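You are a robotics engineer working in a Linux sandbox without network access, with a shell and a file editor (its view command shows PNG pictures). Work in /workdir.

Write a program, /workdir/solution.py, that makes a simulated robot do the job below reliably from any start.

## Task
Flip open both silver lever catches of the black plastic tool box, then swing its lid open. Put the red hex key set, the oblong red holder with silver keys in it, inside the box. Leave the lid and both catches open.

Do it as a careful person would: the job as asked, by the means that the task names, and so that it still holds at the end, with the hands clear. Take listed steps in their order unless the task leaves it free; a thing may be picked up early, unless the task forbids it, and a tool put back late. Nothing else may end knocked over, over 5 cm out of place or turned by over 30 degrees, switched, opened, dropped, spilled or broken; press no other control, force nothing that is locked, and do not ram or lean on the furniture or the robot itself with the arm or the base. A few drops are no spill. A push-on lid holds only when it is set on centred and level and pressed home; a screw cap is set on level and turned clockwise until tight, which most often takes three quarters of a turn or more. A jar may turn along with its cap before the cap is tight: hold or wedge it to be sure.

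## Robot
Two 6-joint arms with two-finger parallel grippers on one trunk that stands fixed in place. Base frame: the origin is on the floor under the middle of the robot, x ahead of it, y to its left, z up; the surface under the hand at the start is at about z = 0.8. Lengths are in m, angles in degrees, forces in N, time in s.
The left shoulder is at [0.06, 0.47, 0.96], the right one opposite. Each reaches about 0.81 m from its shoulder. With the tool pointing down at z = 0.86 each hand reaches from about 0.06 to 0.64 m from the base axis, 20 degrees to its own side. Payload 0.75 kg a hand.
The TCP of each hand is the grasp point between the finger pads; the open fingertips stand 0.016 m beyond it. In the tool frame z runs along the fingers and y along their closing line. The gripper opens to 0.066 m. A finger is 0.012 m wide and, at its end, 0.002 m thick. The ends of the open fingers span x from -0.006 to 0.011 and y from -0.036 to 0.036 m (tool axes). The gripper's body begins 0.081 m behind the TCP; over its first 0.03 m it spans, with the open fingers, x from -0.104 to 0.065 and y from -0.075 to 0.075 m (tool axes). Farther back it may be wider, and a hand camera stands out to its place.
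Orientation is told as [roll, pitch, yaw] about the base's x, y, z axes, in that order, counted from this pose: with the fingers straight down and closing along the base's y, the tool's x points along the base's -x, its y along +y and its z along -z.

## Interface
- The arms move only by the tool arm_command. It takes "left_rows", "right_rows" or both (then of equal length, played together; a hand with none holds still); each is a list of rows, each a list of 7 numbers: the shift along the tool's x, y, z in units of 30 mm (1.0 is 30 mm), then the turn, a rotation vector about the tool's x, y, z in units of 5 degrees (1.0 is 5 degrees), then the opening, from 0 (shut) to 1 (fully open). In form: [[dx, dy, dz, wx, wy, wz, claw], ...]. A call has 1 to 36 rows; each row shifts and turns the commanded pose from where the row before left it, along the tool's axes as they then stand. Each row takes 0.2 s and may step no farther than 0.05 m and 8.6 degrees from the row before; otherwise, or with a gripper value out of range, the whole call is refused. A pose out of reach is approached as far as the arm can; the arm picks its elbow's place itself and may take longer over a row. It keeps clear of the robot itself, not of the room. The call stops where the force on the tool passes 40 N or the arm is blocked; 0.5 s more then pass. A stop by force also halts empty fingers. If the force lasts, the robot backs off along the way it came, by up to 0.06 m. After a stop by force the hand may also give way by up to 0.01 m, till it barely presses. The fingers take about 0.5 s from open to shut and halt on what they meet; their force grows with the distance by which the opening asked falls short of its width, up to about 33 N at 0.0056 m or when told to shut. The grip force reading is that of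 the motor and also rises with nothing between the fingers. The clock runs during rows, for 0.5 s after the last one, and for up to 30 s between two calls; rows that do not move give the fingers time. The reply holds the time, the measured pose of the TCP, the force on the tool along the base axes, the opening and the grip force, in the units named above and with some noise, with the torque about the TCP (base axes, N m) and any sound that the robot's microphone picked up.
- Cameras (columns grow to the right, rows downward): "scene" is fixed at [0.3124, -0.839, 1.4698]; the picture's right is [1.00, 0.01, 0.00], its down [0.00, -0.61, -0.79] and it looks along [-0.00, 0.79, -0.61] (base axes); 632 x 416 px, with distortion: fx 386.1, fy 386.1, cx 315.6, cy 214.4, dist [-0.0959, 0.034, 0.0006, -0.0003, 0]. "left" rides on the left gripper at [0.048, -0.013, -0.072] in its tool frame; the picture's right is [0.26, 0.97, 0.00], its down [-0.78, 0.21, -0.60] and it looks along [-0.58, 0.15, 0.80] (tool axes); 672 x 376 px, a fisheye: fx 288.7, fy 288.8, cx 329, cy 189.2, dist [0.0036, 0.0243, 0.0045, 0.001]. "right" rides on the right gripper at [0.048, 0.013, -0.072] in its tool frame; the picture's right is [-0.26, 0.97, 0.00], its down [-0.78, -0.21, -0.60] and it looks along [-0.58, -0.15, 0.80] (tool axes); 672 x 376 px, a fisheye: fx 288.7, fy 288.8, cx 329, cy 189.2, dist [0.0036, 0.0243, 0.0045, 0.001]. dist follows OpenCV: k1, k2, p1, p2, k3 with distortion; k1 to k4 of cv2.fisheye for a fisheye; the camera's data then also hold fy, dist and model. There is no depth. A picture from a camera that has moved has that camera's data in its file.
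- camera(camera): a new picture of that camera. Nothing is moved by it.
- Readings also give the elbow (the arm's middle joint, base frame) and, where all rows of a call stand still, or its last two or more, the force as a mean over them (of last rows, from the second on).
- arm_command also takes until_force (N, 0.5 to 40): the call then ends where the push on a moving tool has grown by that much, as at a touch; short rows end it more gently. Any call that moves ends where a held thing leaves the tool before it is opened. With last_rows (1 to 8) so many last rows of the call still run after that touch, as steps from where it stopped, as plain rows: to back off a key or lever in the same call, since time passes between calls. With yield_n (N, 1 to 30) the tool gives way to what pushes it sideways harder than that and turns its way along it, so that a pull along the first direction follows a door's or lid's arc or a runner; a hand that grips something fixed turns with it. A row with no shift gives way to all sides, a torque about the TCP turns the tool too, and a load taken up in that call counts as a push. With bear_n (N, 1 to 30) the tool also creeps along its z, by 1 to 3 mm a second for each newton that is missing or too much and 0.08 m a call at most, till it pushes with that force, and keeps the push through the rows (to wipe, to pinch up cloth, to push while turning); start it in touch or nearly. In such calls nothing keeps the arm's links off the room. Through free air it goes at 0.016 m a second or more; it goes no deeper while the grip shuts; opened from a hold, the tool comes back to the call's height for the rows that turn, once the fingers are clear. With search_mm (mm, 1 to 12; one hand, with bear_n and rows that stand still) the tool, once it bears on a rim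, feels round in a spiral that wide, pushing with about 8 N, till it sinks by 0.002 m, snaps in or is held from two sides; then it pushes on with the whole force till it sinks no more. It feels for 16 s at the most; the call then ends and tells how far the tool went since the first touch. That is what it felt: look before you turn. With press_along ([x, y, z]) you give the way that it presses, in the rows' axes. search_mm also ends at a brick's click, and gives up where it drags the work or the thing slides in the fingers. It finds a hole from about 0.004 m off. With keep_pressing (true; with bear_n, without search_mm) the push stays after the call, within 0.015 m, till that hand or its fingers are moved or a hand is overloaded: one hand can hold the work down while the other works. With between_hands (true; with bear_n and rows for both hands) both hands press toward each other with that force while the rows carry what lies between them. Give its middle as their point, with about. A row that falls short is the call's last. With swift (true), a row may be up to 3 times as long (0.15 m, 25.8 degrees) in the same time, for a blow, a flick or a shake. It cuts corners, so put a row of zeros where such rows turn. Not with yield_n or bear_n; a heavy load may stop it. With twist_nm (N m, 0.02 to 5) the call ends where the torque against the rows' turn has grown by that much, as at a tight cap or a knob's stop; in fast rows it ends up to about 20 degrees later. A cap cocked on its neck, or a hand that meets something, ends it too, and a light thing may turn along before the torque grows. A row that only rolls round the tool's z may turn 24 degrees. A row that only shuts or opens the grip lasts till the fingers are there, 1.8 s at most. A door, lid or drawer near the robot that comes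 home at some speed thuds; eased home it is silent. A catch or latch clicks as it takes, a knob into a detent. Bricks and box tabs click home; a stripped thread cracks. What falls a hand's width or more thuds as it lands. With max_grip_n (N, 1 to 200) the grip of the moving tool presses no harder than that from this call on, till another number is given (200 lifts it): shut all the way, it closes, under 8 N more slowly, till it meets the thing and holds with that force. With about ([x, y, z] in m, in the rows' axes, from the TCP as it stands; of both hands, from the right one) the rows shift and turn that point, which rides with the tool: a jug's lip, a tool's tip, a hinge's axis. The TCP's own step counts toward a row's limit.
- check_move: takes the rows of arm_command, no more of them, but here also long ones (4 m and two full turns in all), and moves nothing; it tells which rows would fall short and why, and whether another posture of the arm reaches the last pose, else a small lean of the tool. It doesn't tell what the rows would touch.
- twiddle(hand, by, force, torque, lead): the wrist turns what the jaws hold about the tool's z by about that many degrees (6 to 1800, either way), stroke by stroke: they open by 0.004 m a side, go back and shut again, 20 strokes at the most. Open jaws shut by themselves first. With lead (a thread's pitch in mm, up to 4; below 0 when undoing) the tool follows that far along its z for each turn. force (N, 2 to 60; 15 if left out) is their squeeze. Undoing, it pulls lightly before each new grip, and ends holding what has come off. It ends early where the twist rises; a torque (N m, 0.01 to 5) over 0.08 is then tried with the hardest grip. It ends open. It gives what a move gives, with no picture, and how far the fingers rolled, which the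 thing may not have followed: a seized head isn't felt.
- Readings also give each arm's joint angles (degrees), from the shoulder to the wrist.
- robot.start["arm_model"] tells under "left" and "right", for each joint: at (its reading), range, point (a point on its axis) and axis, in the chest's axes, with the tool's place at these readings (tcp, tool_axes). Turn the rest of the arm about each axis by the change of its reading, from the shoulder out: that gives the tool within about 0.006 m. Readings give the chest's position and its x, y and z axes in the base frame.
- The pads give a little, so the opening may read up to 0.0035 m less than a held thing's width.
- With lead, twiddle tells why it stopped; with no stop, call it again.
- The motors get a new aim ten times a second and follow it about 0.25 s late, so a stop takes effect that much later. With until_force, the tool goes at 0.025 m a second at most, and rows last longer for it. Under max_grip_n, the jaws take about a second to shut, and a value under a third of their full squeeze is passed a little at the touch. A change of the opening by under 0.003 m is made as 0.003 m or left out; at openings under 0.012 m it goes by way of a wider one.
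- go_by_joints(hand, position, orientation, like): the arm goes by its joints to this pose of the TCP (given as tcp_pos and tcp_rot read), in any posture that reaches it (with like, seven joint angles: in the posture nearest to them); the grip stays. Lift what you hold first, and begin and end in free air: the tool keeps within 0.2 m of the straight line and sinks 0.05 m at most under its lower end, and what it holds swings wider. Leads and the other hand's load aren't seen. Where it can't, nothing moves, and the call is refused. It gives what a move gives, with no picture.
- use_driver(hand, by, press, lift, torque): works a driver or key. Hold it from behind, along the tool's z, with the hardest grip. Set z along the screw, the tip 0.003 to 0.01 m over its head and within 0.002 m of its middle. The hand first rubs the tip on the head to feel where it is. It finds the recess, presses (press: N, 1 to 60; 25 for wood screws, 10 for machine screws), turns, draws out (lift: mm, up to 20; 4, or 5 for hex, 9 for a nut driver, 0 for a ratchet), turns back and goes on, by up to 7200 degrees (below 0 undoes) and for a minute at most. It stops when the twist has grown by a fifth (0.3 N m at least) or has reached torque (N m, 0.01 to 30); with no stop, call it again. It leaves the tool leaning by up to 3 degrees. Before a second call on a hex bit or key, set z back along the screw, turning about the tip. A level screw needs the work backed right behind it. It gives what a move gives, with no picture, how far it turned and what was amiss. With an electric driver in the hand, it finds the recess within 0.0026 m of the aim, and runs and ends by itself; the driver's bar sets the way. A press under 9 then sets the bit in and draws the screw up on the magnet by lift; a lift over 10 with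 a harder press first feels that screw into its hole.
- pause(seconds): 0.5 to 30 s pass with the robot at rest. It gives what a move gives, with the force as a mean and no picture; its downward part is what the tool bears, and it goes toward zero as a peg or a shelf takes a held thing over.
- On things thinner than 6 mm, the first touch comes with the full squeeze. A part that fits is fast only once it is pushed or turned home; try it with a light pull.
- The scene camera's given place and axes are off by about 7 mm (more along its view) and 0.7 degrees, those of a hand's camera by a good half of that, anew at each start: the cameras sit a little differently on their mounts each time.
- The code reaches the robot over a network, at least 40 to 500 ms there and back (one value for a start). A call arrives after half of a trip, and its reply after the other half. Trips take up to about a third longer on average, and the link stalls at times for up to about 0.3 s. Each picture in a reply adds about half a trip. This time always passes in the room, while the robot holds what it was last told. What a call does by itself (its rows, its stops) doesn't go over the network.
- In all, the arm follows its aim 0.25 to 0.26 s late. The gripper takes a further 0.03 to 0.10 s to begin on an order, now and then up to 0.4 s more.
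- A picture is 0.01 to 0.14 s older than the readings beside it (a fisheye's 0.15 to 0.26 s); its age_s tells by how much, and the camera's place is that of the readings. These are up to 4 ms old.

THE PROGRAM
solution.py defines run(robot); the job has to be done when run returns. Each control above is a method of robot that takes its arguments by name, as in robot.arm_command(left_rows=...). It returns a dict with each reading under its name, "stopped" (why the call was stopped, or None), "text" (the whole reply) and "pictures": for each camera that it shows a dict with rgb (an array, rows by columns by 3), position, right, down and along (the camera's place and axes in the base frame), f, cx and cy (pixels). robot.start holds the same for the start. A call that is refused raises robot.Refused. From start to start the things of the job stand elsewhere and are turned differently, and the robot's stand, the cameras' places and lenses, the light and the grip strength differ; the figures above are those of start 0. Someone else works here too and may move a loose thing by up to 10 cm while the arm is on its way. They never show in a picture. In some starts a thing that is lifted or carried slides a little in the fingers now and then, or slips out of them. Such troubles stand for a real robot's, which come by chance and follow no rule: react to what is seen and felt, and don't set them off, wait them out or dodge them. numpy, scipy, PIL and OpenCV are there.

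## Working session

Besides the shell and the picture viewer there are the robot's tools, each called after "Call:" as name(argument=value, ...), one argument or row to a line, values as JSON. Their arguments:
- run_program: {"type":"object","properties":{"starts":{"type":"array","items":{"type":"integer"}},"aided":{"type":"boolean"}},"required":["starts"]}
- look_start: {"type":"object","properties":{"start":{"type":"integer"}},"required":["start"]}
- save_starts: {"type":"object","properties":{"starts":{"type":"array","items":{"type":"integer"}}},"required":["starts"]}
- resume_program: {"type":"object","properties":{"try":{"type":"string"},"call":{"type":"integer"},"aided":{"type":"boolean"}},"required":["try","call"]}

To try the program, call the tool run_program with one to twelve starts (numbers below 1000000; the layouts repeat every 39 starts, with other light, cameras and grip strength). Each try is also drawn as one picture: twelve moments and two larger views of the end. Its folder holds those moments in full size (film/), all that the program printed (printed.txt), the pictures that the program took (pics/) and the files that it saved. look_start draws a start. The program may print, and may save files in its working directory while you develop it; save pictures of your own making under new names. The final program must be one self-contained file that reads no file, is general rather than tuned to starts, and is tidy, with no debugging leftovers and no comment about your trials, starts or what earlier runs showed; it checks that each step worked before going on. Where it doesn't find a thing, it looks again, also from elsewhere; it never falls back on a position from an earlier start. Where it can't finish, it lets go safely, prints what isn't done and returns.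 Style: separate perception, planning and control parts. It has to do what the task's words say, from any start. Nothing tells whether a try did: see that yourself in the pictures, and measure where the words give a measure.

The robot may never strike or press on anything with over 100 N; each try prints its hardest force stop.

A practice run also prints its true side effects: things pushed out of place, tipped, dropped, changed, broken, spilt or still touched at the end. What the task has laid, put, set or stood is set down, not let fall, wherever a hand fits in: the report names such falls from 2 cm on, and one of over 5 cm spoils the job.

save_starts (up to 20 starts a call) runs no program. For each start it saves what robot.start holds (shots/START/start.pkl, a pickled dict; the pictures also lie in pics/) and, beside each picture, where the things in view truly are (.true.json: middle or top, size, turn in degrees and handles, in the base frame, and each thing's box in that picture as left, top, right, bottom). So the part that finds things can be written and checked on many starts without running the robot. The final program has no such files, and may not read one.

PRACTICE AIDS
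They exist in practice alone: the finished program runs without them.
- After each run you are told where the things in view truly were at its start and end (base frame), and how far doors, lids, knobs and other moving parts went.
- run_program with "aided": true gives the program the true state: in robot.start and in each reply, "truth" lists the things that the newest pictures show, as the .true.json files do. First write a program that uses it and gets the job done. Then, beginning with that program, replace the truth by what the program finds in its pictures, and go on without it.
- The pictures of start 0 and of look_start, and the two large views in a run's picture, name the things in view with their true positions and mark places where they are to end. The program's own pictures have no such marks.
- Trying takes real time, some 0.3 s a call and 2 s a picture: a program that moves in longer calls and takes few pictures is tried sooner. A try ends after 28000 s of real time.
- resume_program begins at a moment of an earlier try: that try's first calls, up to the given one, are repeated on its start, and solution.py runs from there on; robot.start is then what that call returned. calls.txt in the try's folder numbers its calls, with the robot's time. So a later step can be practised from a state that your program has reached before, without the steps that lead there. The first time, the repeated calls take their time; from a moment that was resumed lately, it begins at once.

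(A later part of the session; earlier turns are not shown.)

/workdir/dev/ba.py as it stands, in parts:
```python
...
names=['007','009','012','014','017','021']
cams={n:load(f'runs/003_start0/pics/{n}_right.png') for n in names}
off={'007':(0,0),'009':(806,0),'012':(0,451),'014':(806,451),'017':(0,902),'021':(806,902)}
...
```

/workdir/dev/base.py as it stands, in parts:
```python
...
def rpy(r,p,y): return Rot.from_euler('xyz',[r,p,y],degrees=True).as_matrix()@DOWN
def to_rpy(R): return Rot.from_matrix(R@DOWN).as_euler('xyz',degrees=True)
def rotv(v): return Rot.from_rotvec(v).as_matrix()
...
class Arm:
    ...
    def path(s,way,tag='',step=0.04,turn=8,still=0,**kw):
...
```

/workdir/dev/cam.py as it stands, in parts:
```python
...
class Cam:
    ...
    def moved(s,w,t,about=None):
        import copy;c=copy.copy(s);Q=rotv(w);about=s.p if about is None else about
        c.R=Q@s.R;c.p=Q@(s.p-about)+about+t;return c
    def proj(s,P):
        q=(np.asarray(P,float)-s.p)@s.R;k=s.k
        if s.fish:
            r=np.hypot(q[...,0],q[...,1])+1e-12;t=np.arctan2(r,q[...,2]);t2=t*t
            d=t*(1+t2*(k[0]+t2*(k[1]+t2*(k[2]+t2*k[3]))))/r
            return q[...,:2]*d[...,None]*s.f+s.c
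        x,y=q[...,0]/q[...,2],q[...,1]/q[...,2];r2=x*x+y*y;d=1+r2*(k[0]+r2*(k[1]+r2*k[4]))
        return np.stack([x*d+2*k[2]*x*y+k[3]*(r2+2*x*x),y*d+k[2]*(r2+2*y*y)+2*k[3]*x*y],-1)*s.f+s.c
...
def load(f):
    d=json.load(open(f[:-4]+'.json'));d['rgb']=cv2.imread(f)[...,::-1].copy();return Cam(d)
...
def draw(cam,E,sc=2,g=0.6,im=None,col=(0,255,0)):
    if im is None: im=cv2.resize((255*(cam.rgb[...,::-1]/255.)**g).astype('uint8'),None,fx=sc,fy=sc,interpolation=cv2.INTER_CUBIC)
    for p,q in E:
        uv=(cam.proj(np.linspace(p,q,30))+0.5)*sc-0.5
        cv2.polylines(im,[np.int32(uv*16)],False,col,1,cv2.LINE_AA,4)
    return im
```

View /workdir/view/a.png

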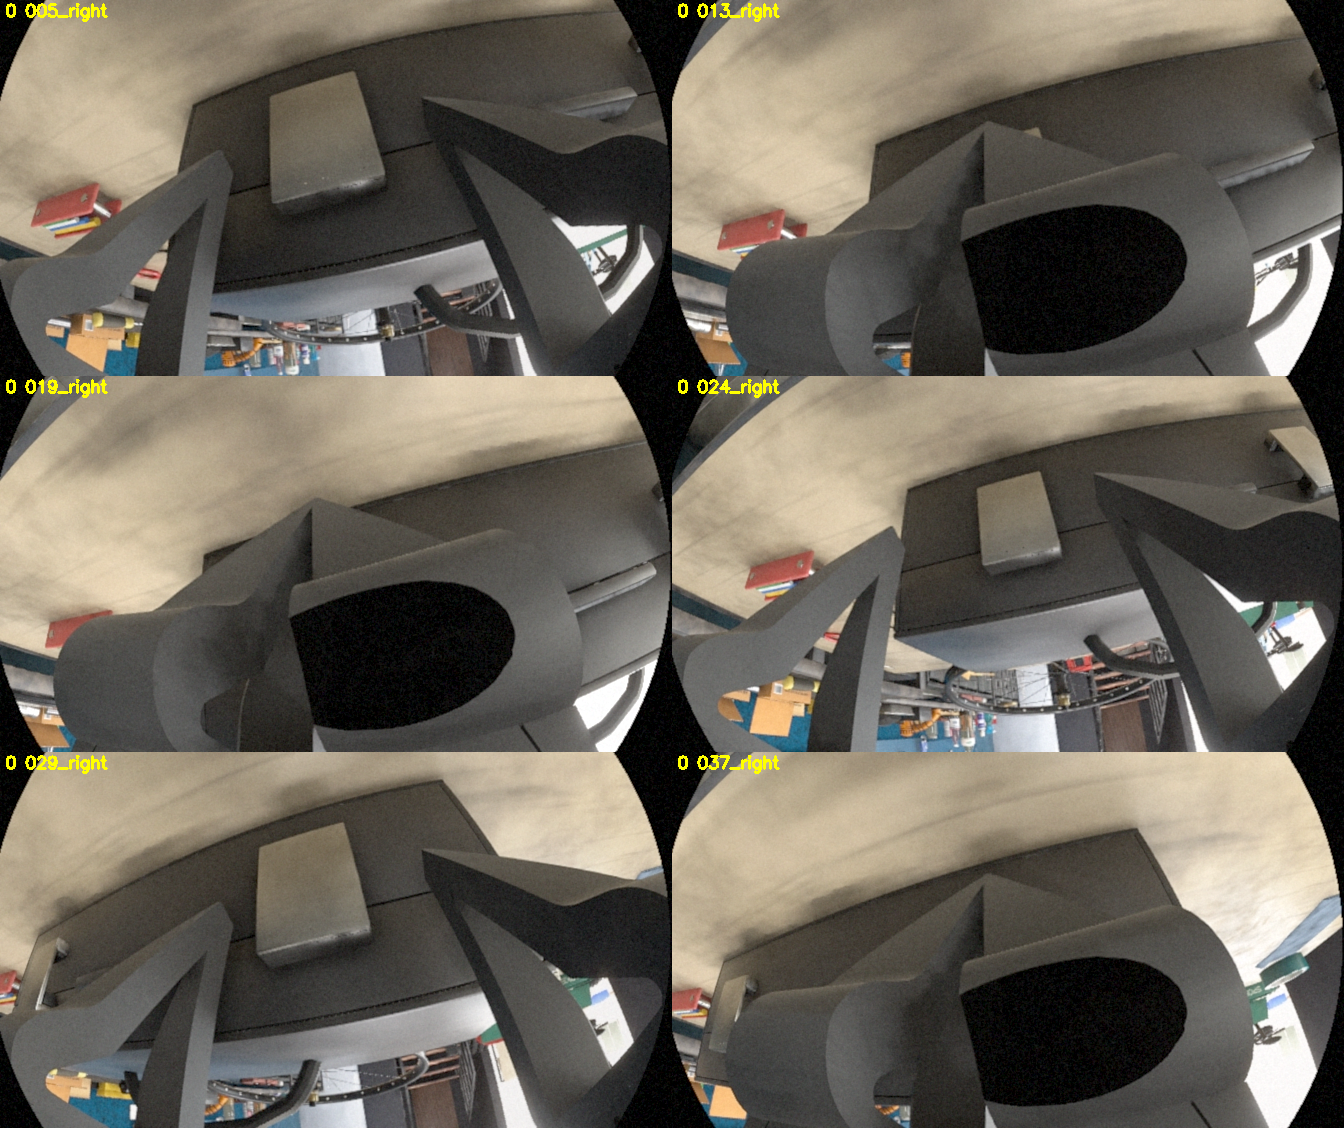

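```bash
cd /workdir; cat > dev/edge.py <<'E'
from cam import *
def shade(rgb):
    return np.log(cv2.GaussianBlur(rgb.astype('float32').mean(2),(0,0),0.9)+20)
def sample(img,uv):
    sh=uv.shape[:-1];u=uv.reshape(sh[0],-1,2).astype('float32')
    return cv2.remap(img,u[...,0],u[...,1],cv2.INTER_LINEAR,borderMode=cv2.BORDER_REPLICATE).reshape(sh)
def match(img,uv,n,sign,sigma,full=0.08):
    d=np.arange(-3*sigma-1,3*sigma+1.01,0.5);t=n[:,::-1]*[1,-1]
    prof=sum(sample(img,uv[:,None]+d[None,:,None]*n[:,None]+k*t[:,None]) for k in(-1.5,0,1.5))/3
    g=(prof[:,2:]-prof[:,:-2]);g=np.where(sign[:,None]==0,abs(g),np.maximum(g*sign[:,None],0));d=d[1:-1]
    peak=(g[:,1:-1]>=g[:,:-2])&(g[:,1:-1]>g[:,2:]);a,b,c=g[:,:-2],g[:,1:-1],g[:,2:]
    pos=d[1:-1]+0.25*(a-c)/np.minimum(a-2*b+c,-1e-6)*peak
    w=peak*b**2/(b**2+full**2)*np.exp(-.5*(pos/sigma)**2)
    k=w.argmax(1);i=np.arange(len(uv));return pos[i,k],w[i,k]
E
cat > dev/fing2.py <<'E'
import sys;sys.path.insert(0,'dev')
from edge import *
from base import rpy
from scipy.optimize import least_squares
pics=[]
for s in range(39):
    st=pickle.load(open(f'shots/{s}/start.pkl','rb'))
    for h in('left','right'):
        c=Cam(st['pictures'][h]);R=rpy(*st[h+'_tcp_rot']);p=np.array(st[h+'_tcp_pos']);c.p=R.T@(c.p-p);c.R=R.T@c.R;pics.append((s,h,c,shade(c.rgb)))
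g=np.array([-.003,.007,-.016,.022,.046,.035,.016]) # xa,xb,xa_base,xb_base,y_base,y_tip,z_tip
def model(g):
    P=[];T=[];O=[]
    for s in(-1,1):
        A=np.array([g[0],s*.033,g[6]]);B=np.array([g[1],s*.033,g[6]]);C=np.array([g[1],s*g[5],g[6]])
        A2=np.array([g[2],s*.033,-.035]);C2=np.array([g[3],s*g[4],-.035])
        for a,b,n,o in((A,A2,20,[-1,0,0]),(A,B,6,[0,0,1]),(C,C2,20,[0,s,0]),(B,C,2,[0,0,1])):
            u=(np.arange(n)+.5)/n;u=.04+.9*u if n>6 else .2+.6*u;P.append(a+u[:,None]*(b-a));T.append(np.tile((b-a)/np.linalg.norm(b-a),(n,1)));O.append(np.tile(o,(n,1)))
    return np.vstack(P),np.vstack(T),np.vstack(O)
def normals(c,P,T,O):
    uv=c.proj(P);t=c.proj(P+1e-4*T)-uv;n=t[:,::-1]*[1,-1];n/=np.linalg.norm(n,axis=1,keepdims=True)
    return uv,n*np.sign(((c.proj(P+1e-4*O)-uv)*n).sum(1))[:,None]
X=np.zeros((len(pics),6));prior=np.r_[[1/np.radians(.3)]*3,[1/.003]*3]
def coarse(c,img,P,T,O):
    gy,gx=np.gradient(cv2.GaussianBlur(img,(0,0),2));uv,n=normals(c,P,T,O)
    S=np.stack(np.meshgrid(*[np.arange(-.009,.0091,.001)]*3),-1).reshape(-1,3)
    U=c.proj(P[None]-S[:,None]);sc=np.tanh((sample(gx,U)*n[:,0]+sample(gy,U)*n[:,1])/.08).mean(1)-((S/.004)**2).sum(1)*.005
    return S[sc.argmax()]
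for it,sig in enumerate([4,4,3,2,2,1.5,1.5,1,1]):
    P,T,O=model(g);obs=[]
    for i,(s,h,c,img) in enumerate(pics):
        if it in(0,3): X[i]=np.r_[0,0,0,coarse(c,img,P,T,O)]
        uv,n=normals(c.moved(X[i,:3],X[i,3:]),P,T,O);d,w=match(img,uv,n,np.ones(len(P)),sig);obs.append((uv+n*d[:,None],n,w))
    def r1(x,i,P):
        q,n,w=obs[i];return np.r_[((pics[i][2].moved(x[:3],x[3:]).proj(P)-q)*n).sum(1)*np.sqrt(w)/1.5,x*prior]
    for _ in range(2):
        H=np.zeros((7,7));b=np.zeros(7);keep=[];Ps=[model(g+1e-5*e)[0] for e in np.eye(7)];P=model(g)[0]
        for i in range(len(pics)):
            r=r1(X[i],i,P);Jx=np.stack([(r1(X[i]+1e-5*e,i,P)-r)/1e-5 for e in np.eye(6)],1);Jg=np.stack([(r1(X[i],i,Q)-r)/1e-5 for Q in Ps],1)
            K=np.linalg.pinv(Jx);Pr=np.eye(len(r))-Jx@K;H+=Jg.T@Pr@Jg;b+=Jg.T@Pr@r;keep.append((K,Jg,r))
        H+=np.diag([0,0,0,0,1,1,0])*1e7;dg=-np.linalg.solve(H,b);g=g+dg
        for i,(K,Jg,r) in enumerate(keep): X[i]-=K@(r+Jg@dg)
    print(g.round(4),np.mean([o[2].mean() for o in obs]).round(2),(X[:,3:].mean(0)*1000).round(1),(X[:,3:].std(0)*1000).round(1))
sc=[o[2].mean() for o in obs];order=np.argsort(sc);print(np.sort(sc).round(2))
ims=[]
for i in list(order[:4])+[order[40],order[-1]]:
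    c=pics[i][2].moved(X[i,:3],X[i,3:]);im=draw(c,[],1)
    for u in c.proj(P): cv2.circle(im,np.int32(u*16),16,(0,255,0),-1,cv2.LINE_AA,4)
    ims.append(im[40:340,60:620])
cv2.imwrite('view/a.png',np.vstack([np.hstack(ims[:3]),np.hstack(ims[3:])]))
pickle.dump((g,[(p[0],p[1]) for p in pics],X),open('dev/mounts.pkl','wb'))
E
time python dev/fing2.py
```

```text
[-0.0022  0.0069 -0.013   0.0211  0.0476  0.0348  0.0179] 0.65 [0.  0.1 0.9] [3.5 2.9 4.9]
[-0.0026  0.007  -0.0124  0.0209  0.0474  0.0344  0.018 ] 0.74 [ 0.  -0.   0.5] [3.5 2.9 5. ]
[-0.0027  0.007  -0.0121  0.0208  0.0472  0.0342  0.0176] 0.74 [ 0.  -0.   0.1] [3.4 2.8 5. ]
[-0.0021  0.0076 -0.0116  0.0209  0.0478  0.0341  0.017 ] 0.6 [0.  0.1 0.7] [3.7 2.6 5.1]
[-0.0021  0.0076 -0.0114  0.0208  0.0476  0.034   0.0166] 0.71 [0.  0.  0.3] [3.7 2.7 5.1]
[-0.0021  0.0076 -0.0114  0.0207  0.0476  0.0339  0.0163] 0.7 [ 0.  0. -0.] [3.7 2.7 5.1]
[-0.0021  0.0076 -0.0114  0.0207  0.0477  0.0339  0.0163] 0.7 [ 0.  0. -0.] [3.7 2.7 5.1]
[-0.0019  0.0077 -0.0115  0.0204  0.0484  0.0339  0.0158] 0.64 [ 0.   0.1 -0.2] [3.7 2.6 5. ]
[-0.0018  0.0077 -0.0117  0.0201  0.0492  0.0339  0.0157] 0.63 [ 0.   0.1 -0.2] [3.7 2.6 4.9]
[0.36 0.41 0.42 0.42 0.44 0.46 0.47 0.47 0.48 0.51 0.52 0.53 0.53 0.53
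 0.54 0.54 0.55 0.55 0.56 0.56 0.56 0.56 0.57 0.58 0.58 0.59 0.59 0.59
 0.59 0.59 0.6  0.6  0.61 0.62 0.62 0.62 0.63 0.63 0.63 0.63 0.63 0.64
 0.65 0.66 0.66 0.66 0.66 0.66 0.67 0.67 0.67 0.67 0.69 0.69 0.69 0.71
 0.71 0.71 0.71 0.71 0.72 0.72 0.73 0.73 0.73 0.73 0.74 0.75 0.75 0.76
 0.76 0.77 0.77 0.77 0.78 0.79 0.8  0.82]
real	0m11.078s
user	0m9.710s
sys	0m1.747s
```

View /workdir/view/a.png

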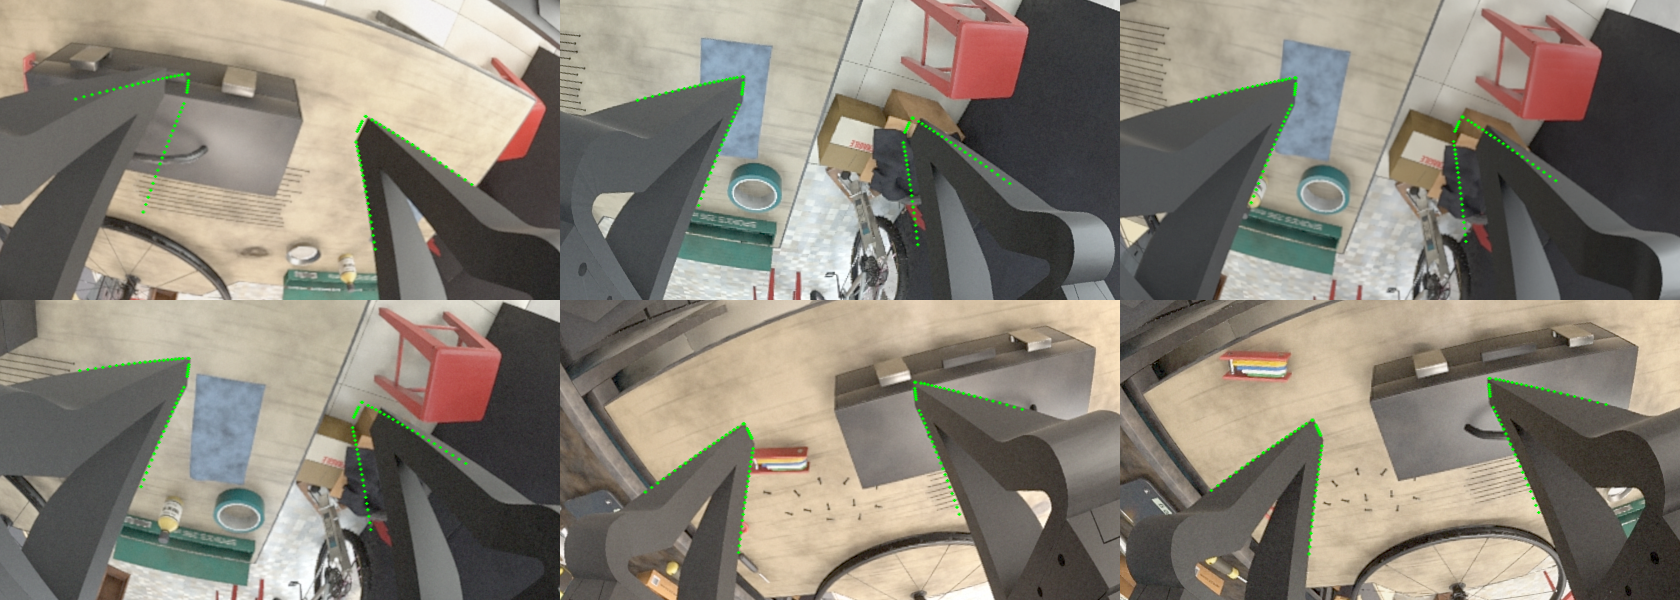

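```bash
cd /workdir; cat > dev/boxm.py <<'E'
from edge import *
G=dict(D=.0625,H=.108,S=.07,cw=.018,cx=.077,cb=.037,ct=.087,lw=.035,lx=.0745,lb=.074,lt=.080,cy=.095,L=.17)
def parts(g):
    D,H,S,L=g['D'],g['H'],g['S'],g['L']
    P=[('body',[-D,-L,0],[D,L,H]),('lip',[-g['lx'],-g['lw'],g['lb']],[-D,g['lw'],g['lt']])]
    for y in(-g['cy'],g['cy']):
        P+=[('plate',[-g['cx'],y-g['cw'],g['cb']],[-g['cx']+.002,y+g['cw'],g['ct']]),('hook',[-g['cx'],y-g['cw'],g['ct']-.003],[-D-.002,y+g['cw'],g['ct']])]
    return P
def segs(g):
    """a,b,n1,n2,kind"""
    D,H,S,L=g['D'],g['H'],g['S'],g['L'];E=[];X,Y,Z=np.eye(3)
    for s in(-1,1):
        E+=[([s*D,-L,H],[s*D,L,H],Z,s*X,'top',34),([-D,s*L,H],[D,s*L,H],Z,s*Y,'top',14),([s*D,-L,0],[s*D,L,0],s*X,-Z,'foot',34),([-D,s*L,0],[D,s*L,0],s*Y,-Z,'foot',14)]
        for t in(-1,1):E+=[([s*D,t*L,0],[s*D,t*L,H],s*X,t*Y,'corner',12)]
        c=-g['cx'];y=s*g['cy'];w=g['cw']
        E+=[([c,y-w,g['cb']],[c,y+w,g['cb']],-X,-Z,'catch',8),([c,y-w,g['ct']],[c,y+w,g['ct']],-X,Z,'any',8)]
        for t in(-1,1):E+=[([c,y+t*w,g['cb']],[c,y+t*w,g['ct']],-X,t*Y,'catch',10)]
    E+=[([-D,-L,S],[-D,L,S],-X,-X,'seam',30)]
    for z,n in((g['lb'],-Z),(g['lt'],Z)):E+=[([-g['lx'],-g['lw'],z],[-g['lx'],g['lw'],z],-X,n,'any',8)]
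    for t in(-1,1):E+=[([-g['lx'],t*g['lw'],g['lb']],[-g['lx'],t*g['lw'],g['lt']],-X,t*Y,'any',2),([-g['lx'],t*g['lw'],g['lt']],[-D,t*g['lw'],g['lt']],Z,t*Y,'any',2)]
    return E
def points(g):
    P=[];T=[];N1=[];N2=[];K=[]
    for a,b,n1,n2,k,n in segs(g):
        a=np.array(a);b=np.array(b);u=(np.arange(n)+.5)/n;P.append(a+u[:,None]*(b-a));T+=[(b-a)/np.linalg.norm(b-a)]*n;N1+=[n1]*n;N2+=[n2]*n;K+=[k]*n
    return np.vstack(P),np.array(T),np.array(N1),np.array(N2),np.array(K)
def hidden(eye,P,parts):
    d=P-eye;h=np.zeros(len(P),bool)
    for _,lo,hi in parts:
        a=(np.array(lo)+3e-4-eye)/d;b=(np.array(hi)-3e-4-eye)/d
        t0=np.minimum(a,b).max(1);t1=np.maximum(a,b).min(1);h|=(t0<t1)&(t0<1)
    return h
FG=np.array([-0.002,0.0077,-0.0115,0.0206,0.0478,0.034,0.016])
def fmask(c,gap=.066):
    m=np.zeros(c.rgb.shape[:2],'uint8')
    for s in(-1,1):
        V=np.array([[-.002,0,.016],[.0077,0,.016],[.0077,.001,.016],[-.0115,0,-.035],[.0206,0,-.035],[.0206,.015,-.035],[-.0115,.015,-.035],[-.017,0,-.062],[.029,0,-.055],[.029,.02,-.055],[-.02,0,-.08],[.03,0,-.08],[.03,.03,-.08]])
        V[:,1]=s*(V[:,1]+gap/2)
        for i in range(len(V)):
            for j in range(i):
                for k in range(j):
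                    u=np.linspace(0,1,8)[:,None];Q=np.vstack([V[a]+u*(V[b]-V[a]) for a,b in((i,j),(j,k),(k,i))]);cv2.fillPoly(m,[np.int32(c.proj(Q))],1)
    yy,xx=np.mgrid[:m.shape[0],:m.shape[1]];m[np.hypot(xx-c.c[0],yy-c.c[1])>325]=1
    return cv2.dilate(m,np.ones((9,9),'uint8'))
def visible(c,g,mask):
    P,T,N1,N2,K=points(g);v=c.p-P;v/=np.linalg.norm(v,axis=1,keepdims=True)
    f1=(v*N1).sum(1)>.03;f2=(v*N2).sum(1)>.03;uv=c.proj(P);h,w=mask.shape
    ok=(f1|f2)&~hidden(c.p,P,parts(g))&(uv[:,0]>3)&(uv[:,0]<w-4)&(uv[:,1]>3)&(uv[:,1]<h-4)&((P-c.p)@c.R[:,2]>0.01)
    ok[ok]=mask[uv[ok,1].astype(int),uv[ok,0].astype(int)]==0
    t=c.proj(P+1e-4*T)-uv;n=t[:,::-1]*[1,-1];n/=np.linalg.norm(n,axis=1,keepdims=True)
    O=np.where(f1[:,None],N2,N1)  # leaves the seen face
    n*=np.where(((c.proj(P+1e-4*O)-uv)*n).sum(1)<0,-1,1)[:,None]
    sign=np.zeros(len(P));sil=f1^f2
    sign[sil&np.isin(K,['top','foot','corner'])]=1;sign[(K=='top')&~sil]=-1;sign[K=='catch']=-1;sign[K=='seam']=2
    return ok,uv,n,sign
def match2(img,uv,n,sign,sigma,full=0.08):
    d=np.arange(-3*sigma-2.5,3*sigma+2.51,0.5);t=n[:,::-1]*[1,-1]
    prof=sum(sample(img,uv[:,None]+d[None,:,None]*n[:,None]+k*t[:,None]) for k in(-2,0,2))/3
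    g=(prof[:,5:-3]-prof[:,3:-5]);line=np.minimum(prof[:,:-8],prof[:,8:])-prof[:,4:-4]
    g=np.where(sign[:,None]==0,abs(g),np.maximum(np.where(sign[:,None]==2,line,g*sign[:,None]),0));d=d[4:-4]
    a,b,c=g[:,:-2],g[:,1:-1],g[:,2:];peak=(b>=a)&(b>c)
    pos=d[1:-1]+0.25*(a-c)/np.minimum(a-2*b+c,-1e-6)*peak
    w=peak*b**2/(b**2+full**2)*np.exp(-.5*(pos/sigma)**2)
    k=w.argmax(1);i=np.arange(len(uv));return pos[i,k],w[i,k]
def fit(c0,img,mask,g,x=None,sigs=(10,8,6,4,3,2,2,1.5,1.5),about=None):
    x=np.zeros(6) if x is None else x.copy();prior=np.r_[[1/np.radians(3)]*3,[1/.01]*3];P=points(g)[0]
    for sig in sigs:
        c=c0.moved(x[:3],x[3:],about);ok,uv,n,sign=visible(c,g,mask);d,w=match2(img,uv[ok],n[ok],sign[ok],sig)
        J=np.stack([((c0.moved((x+1e-5*e)[:3],(x+1e-5*e)[3:],about).proj(P[ok])-uv[ok])*n[ok]).sum(1)/1e-5 for e in np.eye(6)],1)
        W=w/sig**2;x=x+np.linalg.solve(J.T@(J*W[:,None])+np.diag(prior**2),J.T@(W*d)-prior**2*x)
    return x,w.mean(),(ok,uv[ok]+n[ok]*d[:,None],n[ok],w)
def coarse(c0,img,mask,g,about):
    gy,gx=np.gradient(cv2.GaussianBlur(img,(0,0),2.5));gx=gx*(mask==0);gy=gy*(mask==0)
    ok,uv,n,sign=visible(c0,g,mask*0);ok&=abs(sign)==1;P=points(g)[0][ok]
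    W=np.radians(np.stack(np.meshgrid(*[np.arange(-7,7.1,1)]*3),-1).reshape(-1,3));Q=Rot.from_rotvec(W).as_matrix()
    U=c0.proj(np.einsum('nj,kji->kni',P-about,Q)+about);m=n[ok]*sign[ok,None]
    sc=np.tanh((sample(gx,U)*m[:,0]+sample(gy,U)*m[:,1])/.04).mean(1);return W[np.argsort(-sc)[:4]]
def over(c,g,mask,sc=1):
    im=draw(c,[],sc);ok,uv,n,sign=visible(c,g,mask)
    for u,s in zip(uv[ok],sign[ok]): cv2.circle(im,np.int32(((u+.5)*sc-.5)*16),16,{1:(0,255,0),-1:(0,0,255),0:(255,255,0),2:(0,255,255)}[s],-1,cv2.LINE_AA,4)
    return im
E
cat > dev/fit1.py <<'E'
import sys;sys.path.insert(0,'dev')
from boxm import *
from base import rpy,to_rpy
_,ids,X=pickle.load(open('dev/mounts.pkl','rb'));m=X[ids.index((0,'right'))];print('mount',m.round(4))
st=pickle.load(open('shots/0/start.pkl','rb'));h='right';ct=Cam(st['pictures'][h]);R=rpy(*st[h+'_tcp_rot']);ct.p=R.T@(ct.p-st[h+'_tcp_pos']);ct.R=R.T@ct.R
ctt=ct.moved(m[:3],m[3:]);mask=fmask(ctt)
files=[f'runs/003_start0/pics/{n}_right.png' for n in['007','009','012','014','017','021']]+[f'runs/004_start0/pics/{n}_right.png' for n in['005','024','029']]
data=[]
for f in files:
    c=load(f);c.p-=[.45,-.05,.8];Rt=c.R@ct.R.T;pt=c.p-Rt@ct.p;c.p=pt+Rt@ctt.p;c.R=Rt@ctt.R;img=shade(c.rgb)
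    x,s,o=max((fit(c,img,mask,G,np.r_[w,0,0,0],about=pt) for w in coarse(c,img,mask,G,pt)),key=lambda r:r[1]);data.append([c,img,pt,Rt,x,s,o])
keys=[k for k in G if k not in('L',)]
from scipy.optimize import least_squares
g=dict(G)
for it in range(4):
    def res(v):
        gg=dict(G);gg.update(zip(keys,v));P=points(gg)[0];r=[(v[:len(keys)]-[G[k] for k in keys])*300]
        for i,(c,img,pt,Rt,x,s,(ok,q,n,w)) in enumerate(data):
            x=v[len(keys)+6*i:][:6];r.append(((c.moved(x[:3],x[3:],pt).proj(P[ok])-q)*n).sum(1)*np.sqrt(w))
        return np.concatenate(r)
    v=least_squares(res,np.r_[[g[k] for k in keys],np.concatenate([d[4] for d in data])],loss='soft_l1').x;g.update(zip(keys,v))
    for i,d in enumerate(data): d[4:]=fit(d[0],d[1],mask,g,v[len(keys)+6*i:][:6],(2,1.5,1.5),d[2])
print({k:round(float(v),4) for k,v in g.items()})
ims=[]
for f,(c,img,pt,Rt,x,s,o) in zip(files,data):
    Q=rotv(x[:3])@Rt;print(f[-13:],round(s,2),np.degrees(x[:3]).round(1),(x[3:]*1000).round(1),'tip',((pt+x[3:]+Q@[.003,0,.016])*1000).round(1),to_rpy(Q).round(1))
    ims.append(over(c.moved(x[:3],x[3:],pt),g,mask))
cv2.imwrite('view/a.png',np.vstack([np.hstack([ims[i] for i in r]) for r in((0,3),(4,6))]))
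E
time python dev/fit1.py
```

```text
mount [-0.0109 -0.004   0.006  -0.0076 -0.0017  0.0085]
{'D': 0.0627, 'H': 0.1103, 'S': 0.0711, 'cw': 0.0181, 'cx': 0.0763, 'cb': 0.0375, 'ct': 0.0887, 'lw': 0.0345, 'lx': 0.0738, 'lb': 0.0744, 'lt': 0.0803, 'cy': 0.0948, 'L': 0.17}
007_right.png 0.52 [ 2.5  0.8 -1.3] [-8.2  7.8  4.9] tip [-109.6  -42.   271.2] [ 2.5  0.9 -1.2]
009_right.png 0.54 [ 3.   1.1 -1.6] [-8.   5.1  4.6] tip [-107.4    7.2  193.6] [ 3.4  0.9 -1.6]
012_right.png 0.65 [ 3.1  0.8 -2.7] [-6.4  5.9  3. ] tip [-107.3  -86.6  107.8] [ 2.1  1.7 -2.7]
014_right.png 0.68 [ 3.3  1.8 -2.7] [-8.1  4.2  1.3] tip [-101.7  -90.7   76.1] [  2.5 -17.3  -3.5]
017_right.png 0.66 [ 3.3  3.8 -2. ] [-8.5  2.1  0.6] tip [-109.7    0.3   65.3] [  3.7 -26.3  -3.9]
021_right.png 0.42 [ 2.6 -0.8 -4.1] [-1.8 -3.   5.1] tip [ -86.5 -194.9   64.9] [ -0.7 -23.4  76.3]
005_right.png 0.67 [ 3.7  2.8 -2.5] [-7.8  3.4 -0. ] tip [-81.  -92.9  71.7] [  1.3 -22.5  -1.6]
024_right.png 0.75 [ 3.2  1.9 -2.9] [-9.1  8.4 -2.2] tip [-118.1  -95.    96. ] [ -1.  -22.9  -1.9]
029_right.png 0.61 [ 3.5  2.8 -1.8] [-6.4  7.1  0.5] tip [-79.4 100.8  71.8] [  0.9 -22.6  -0.8]
real	0m3.602s
user	0m4.671s
sys	0m0.204s
```

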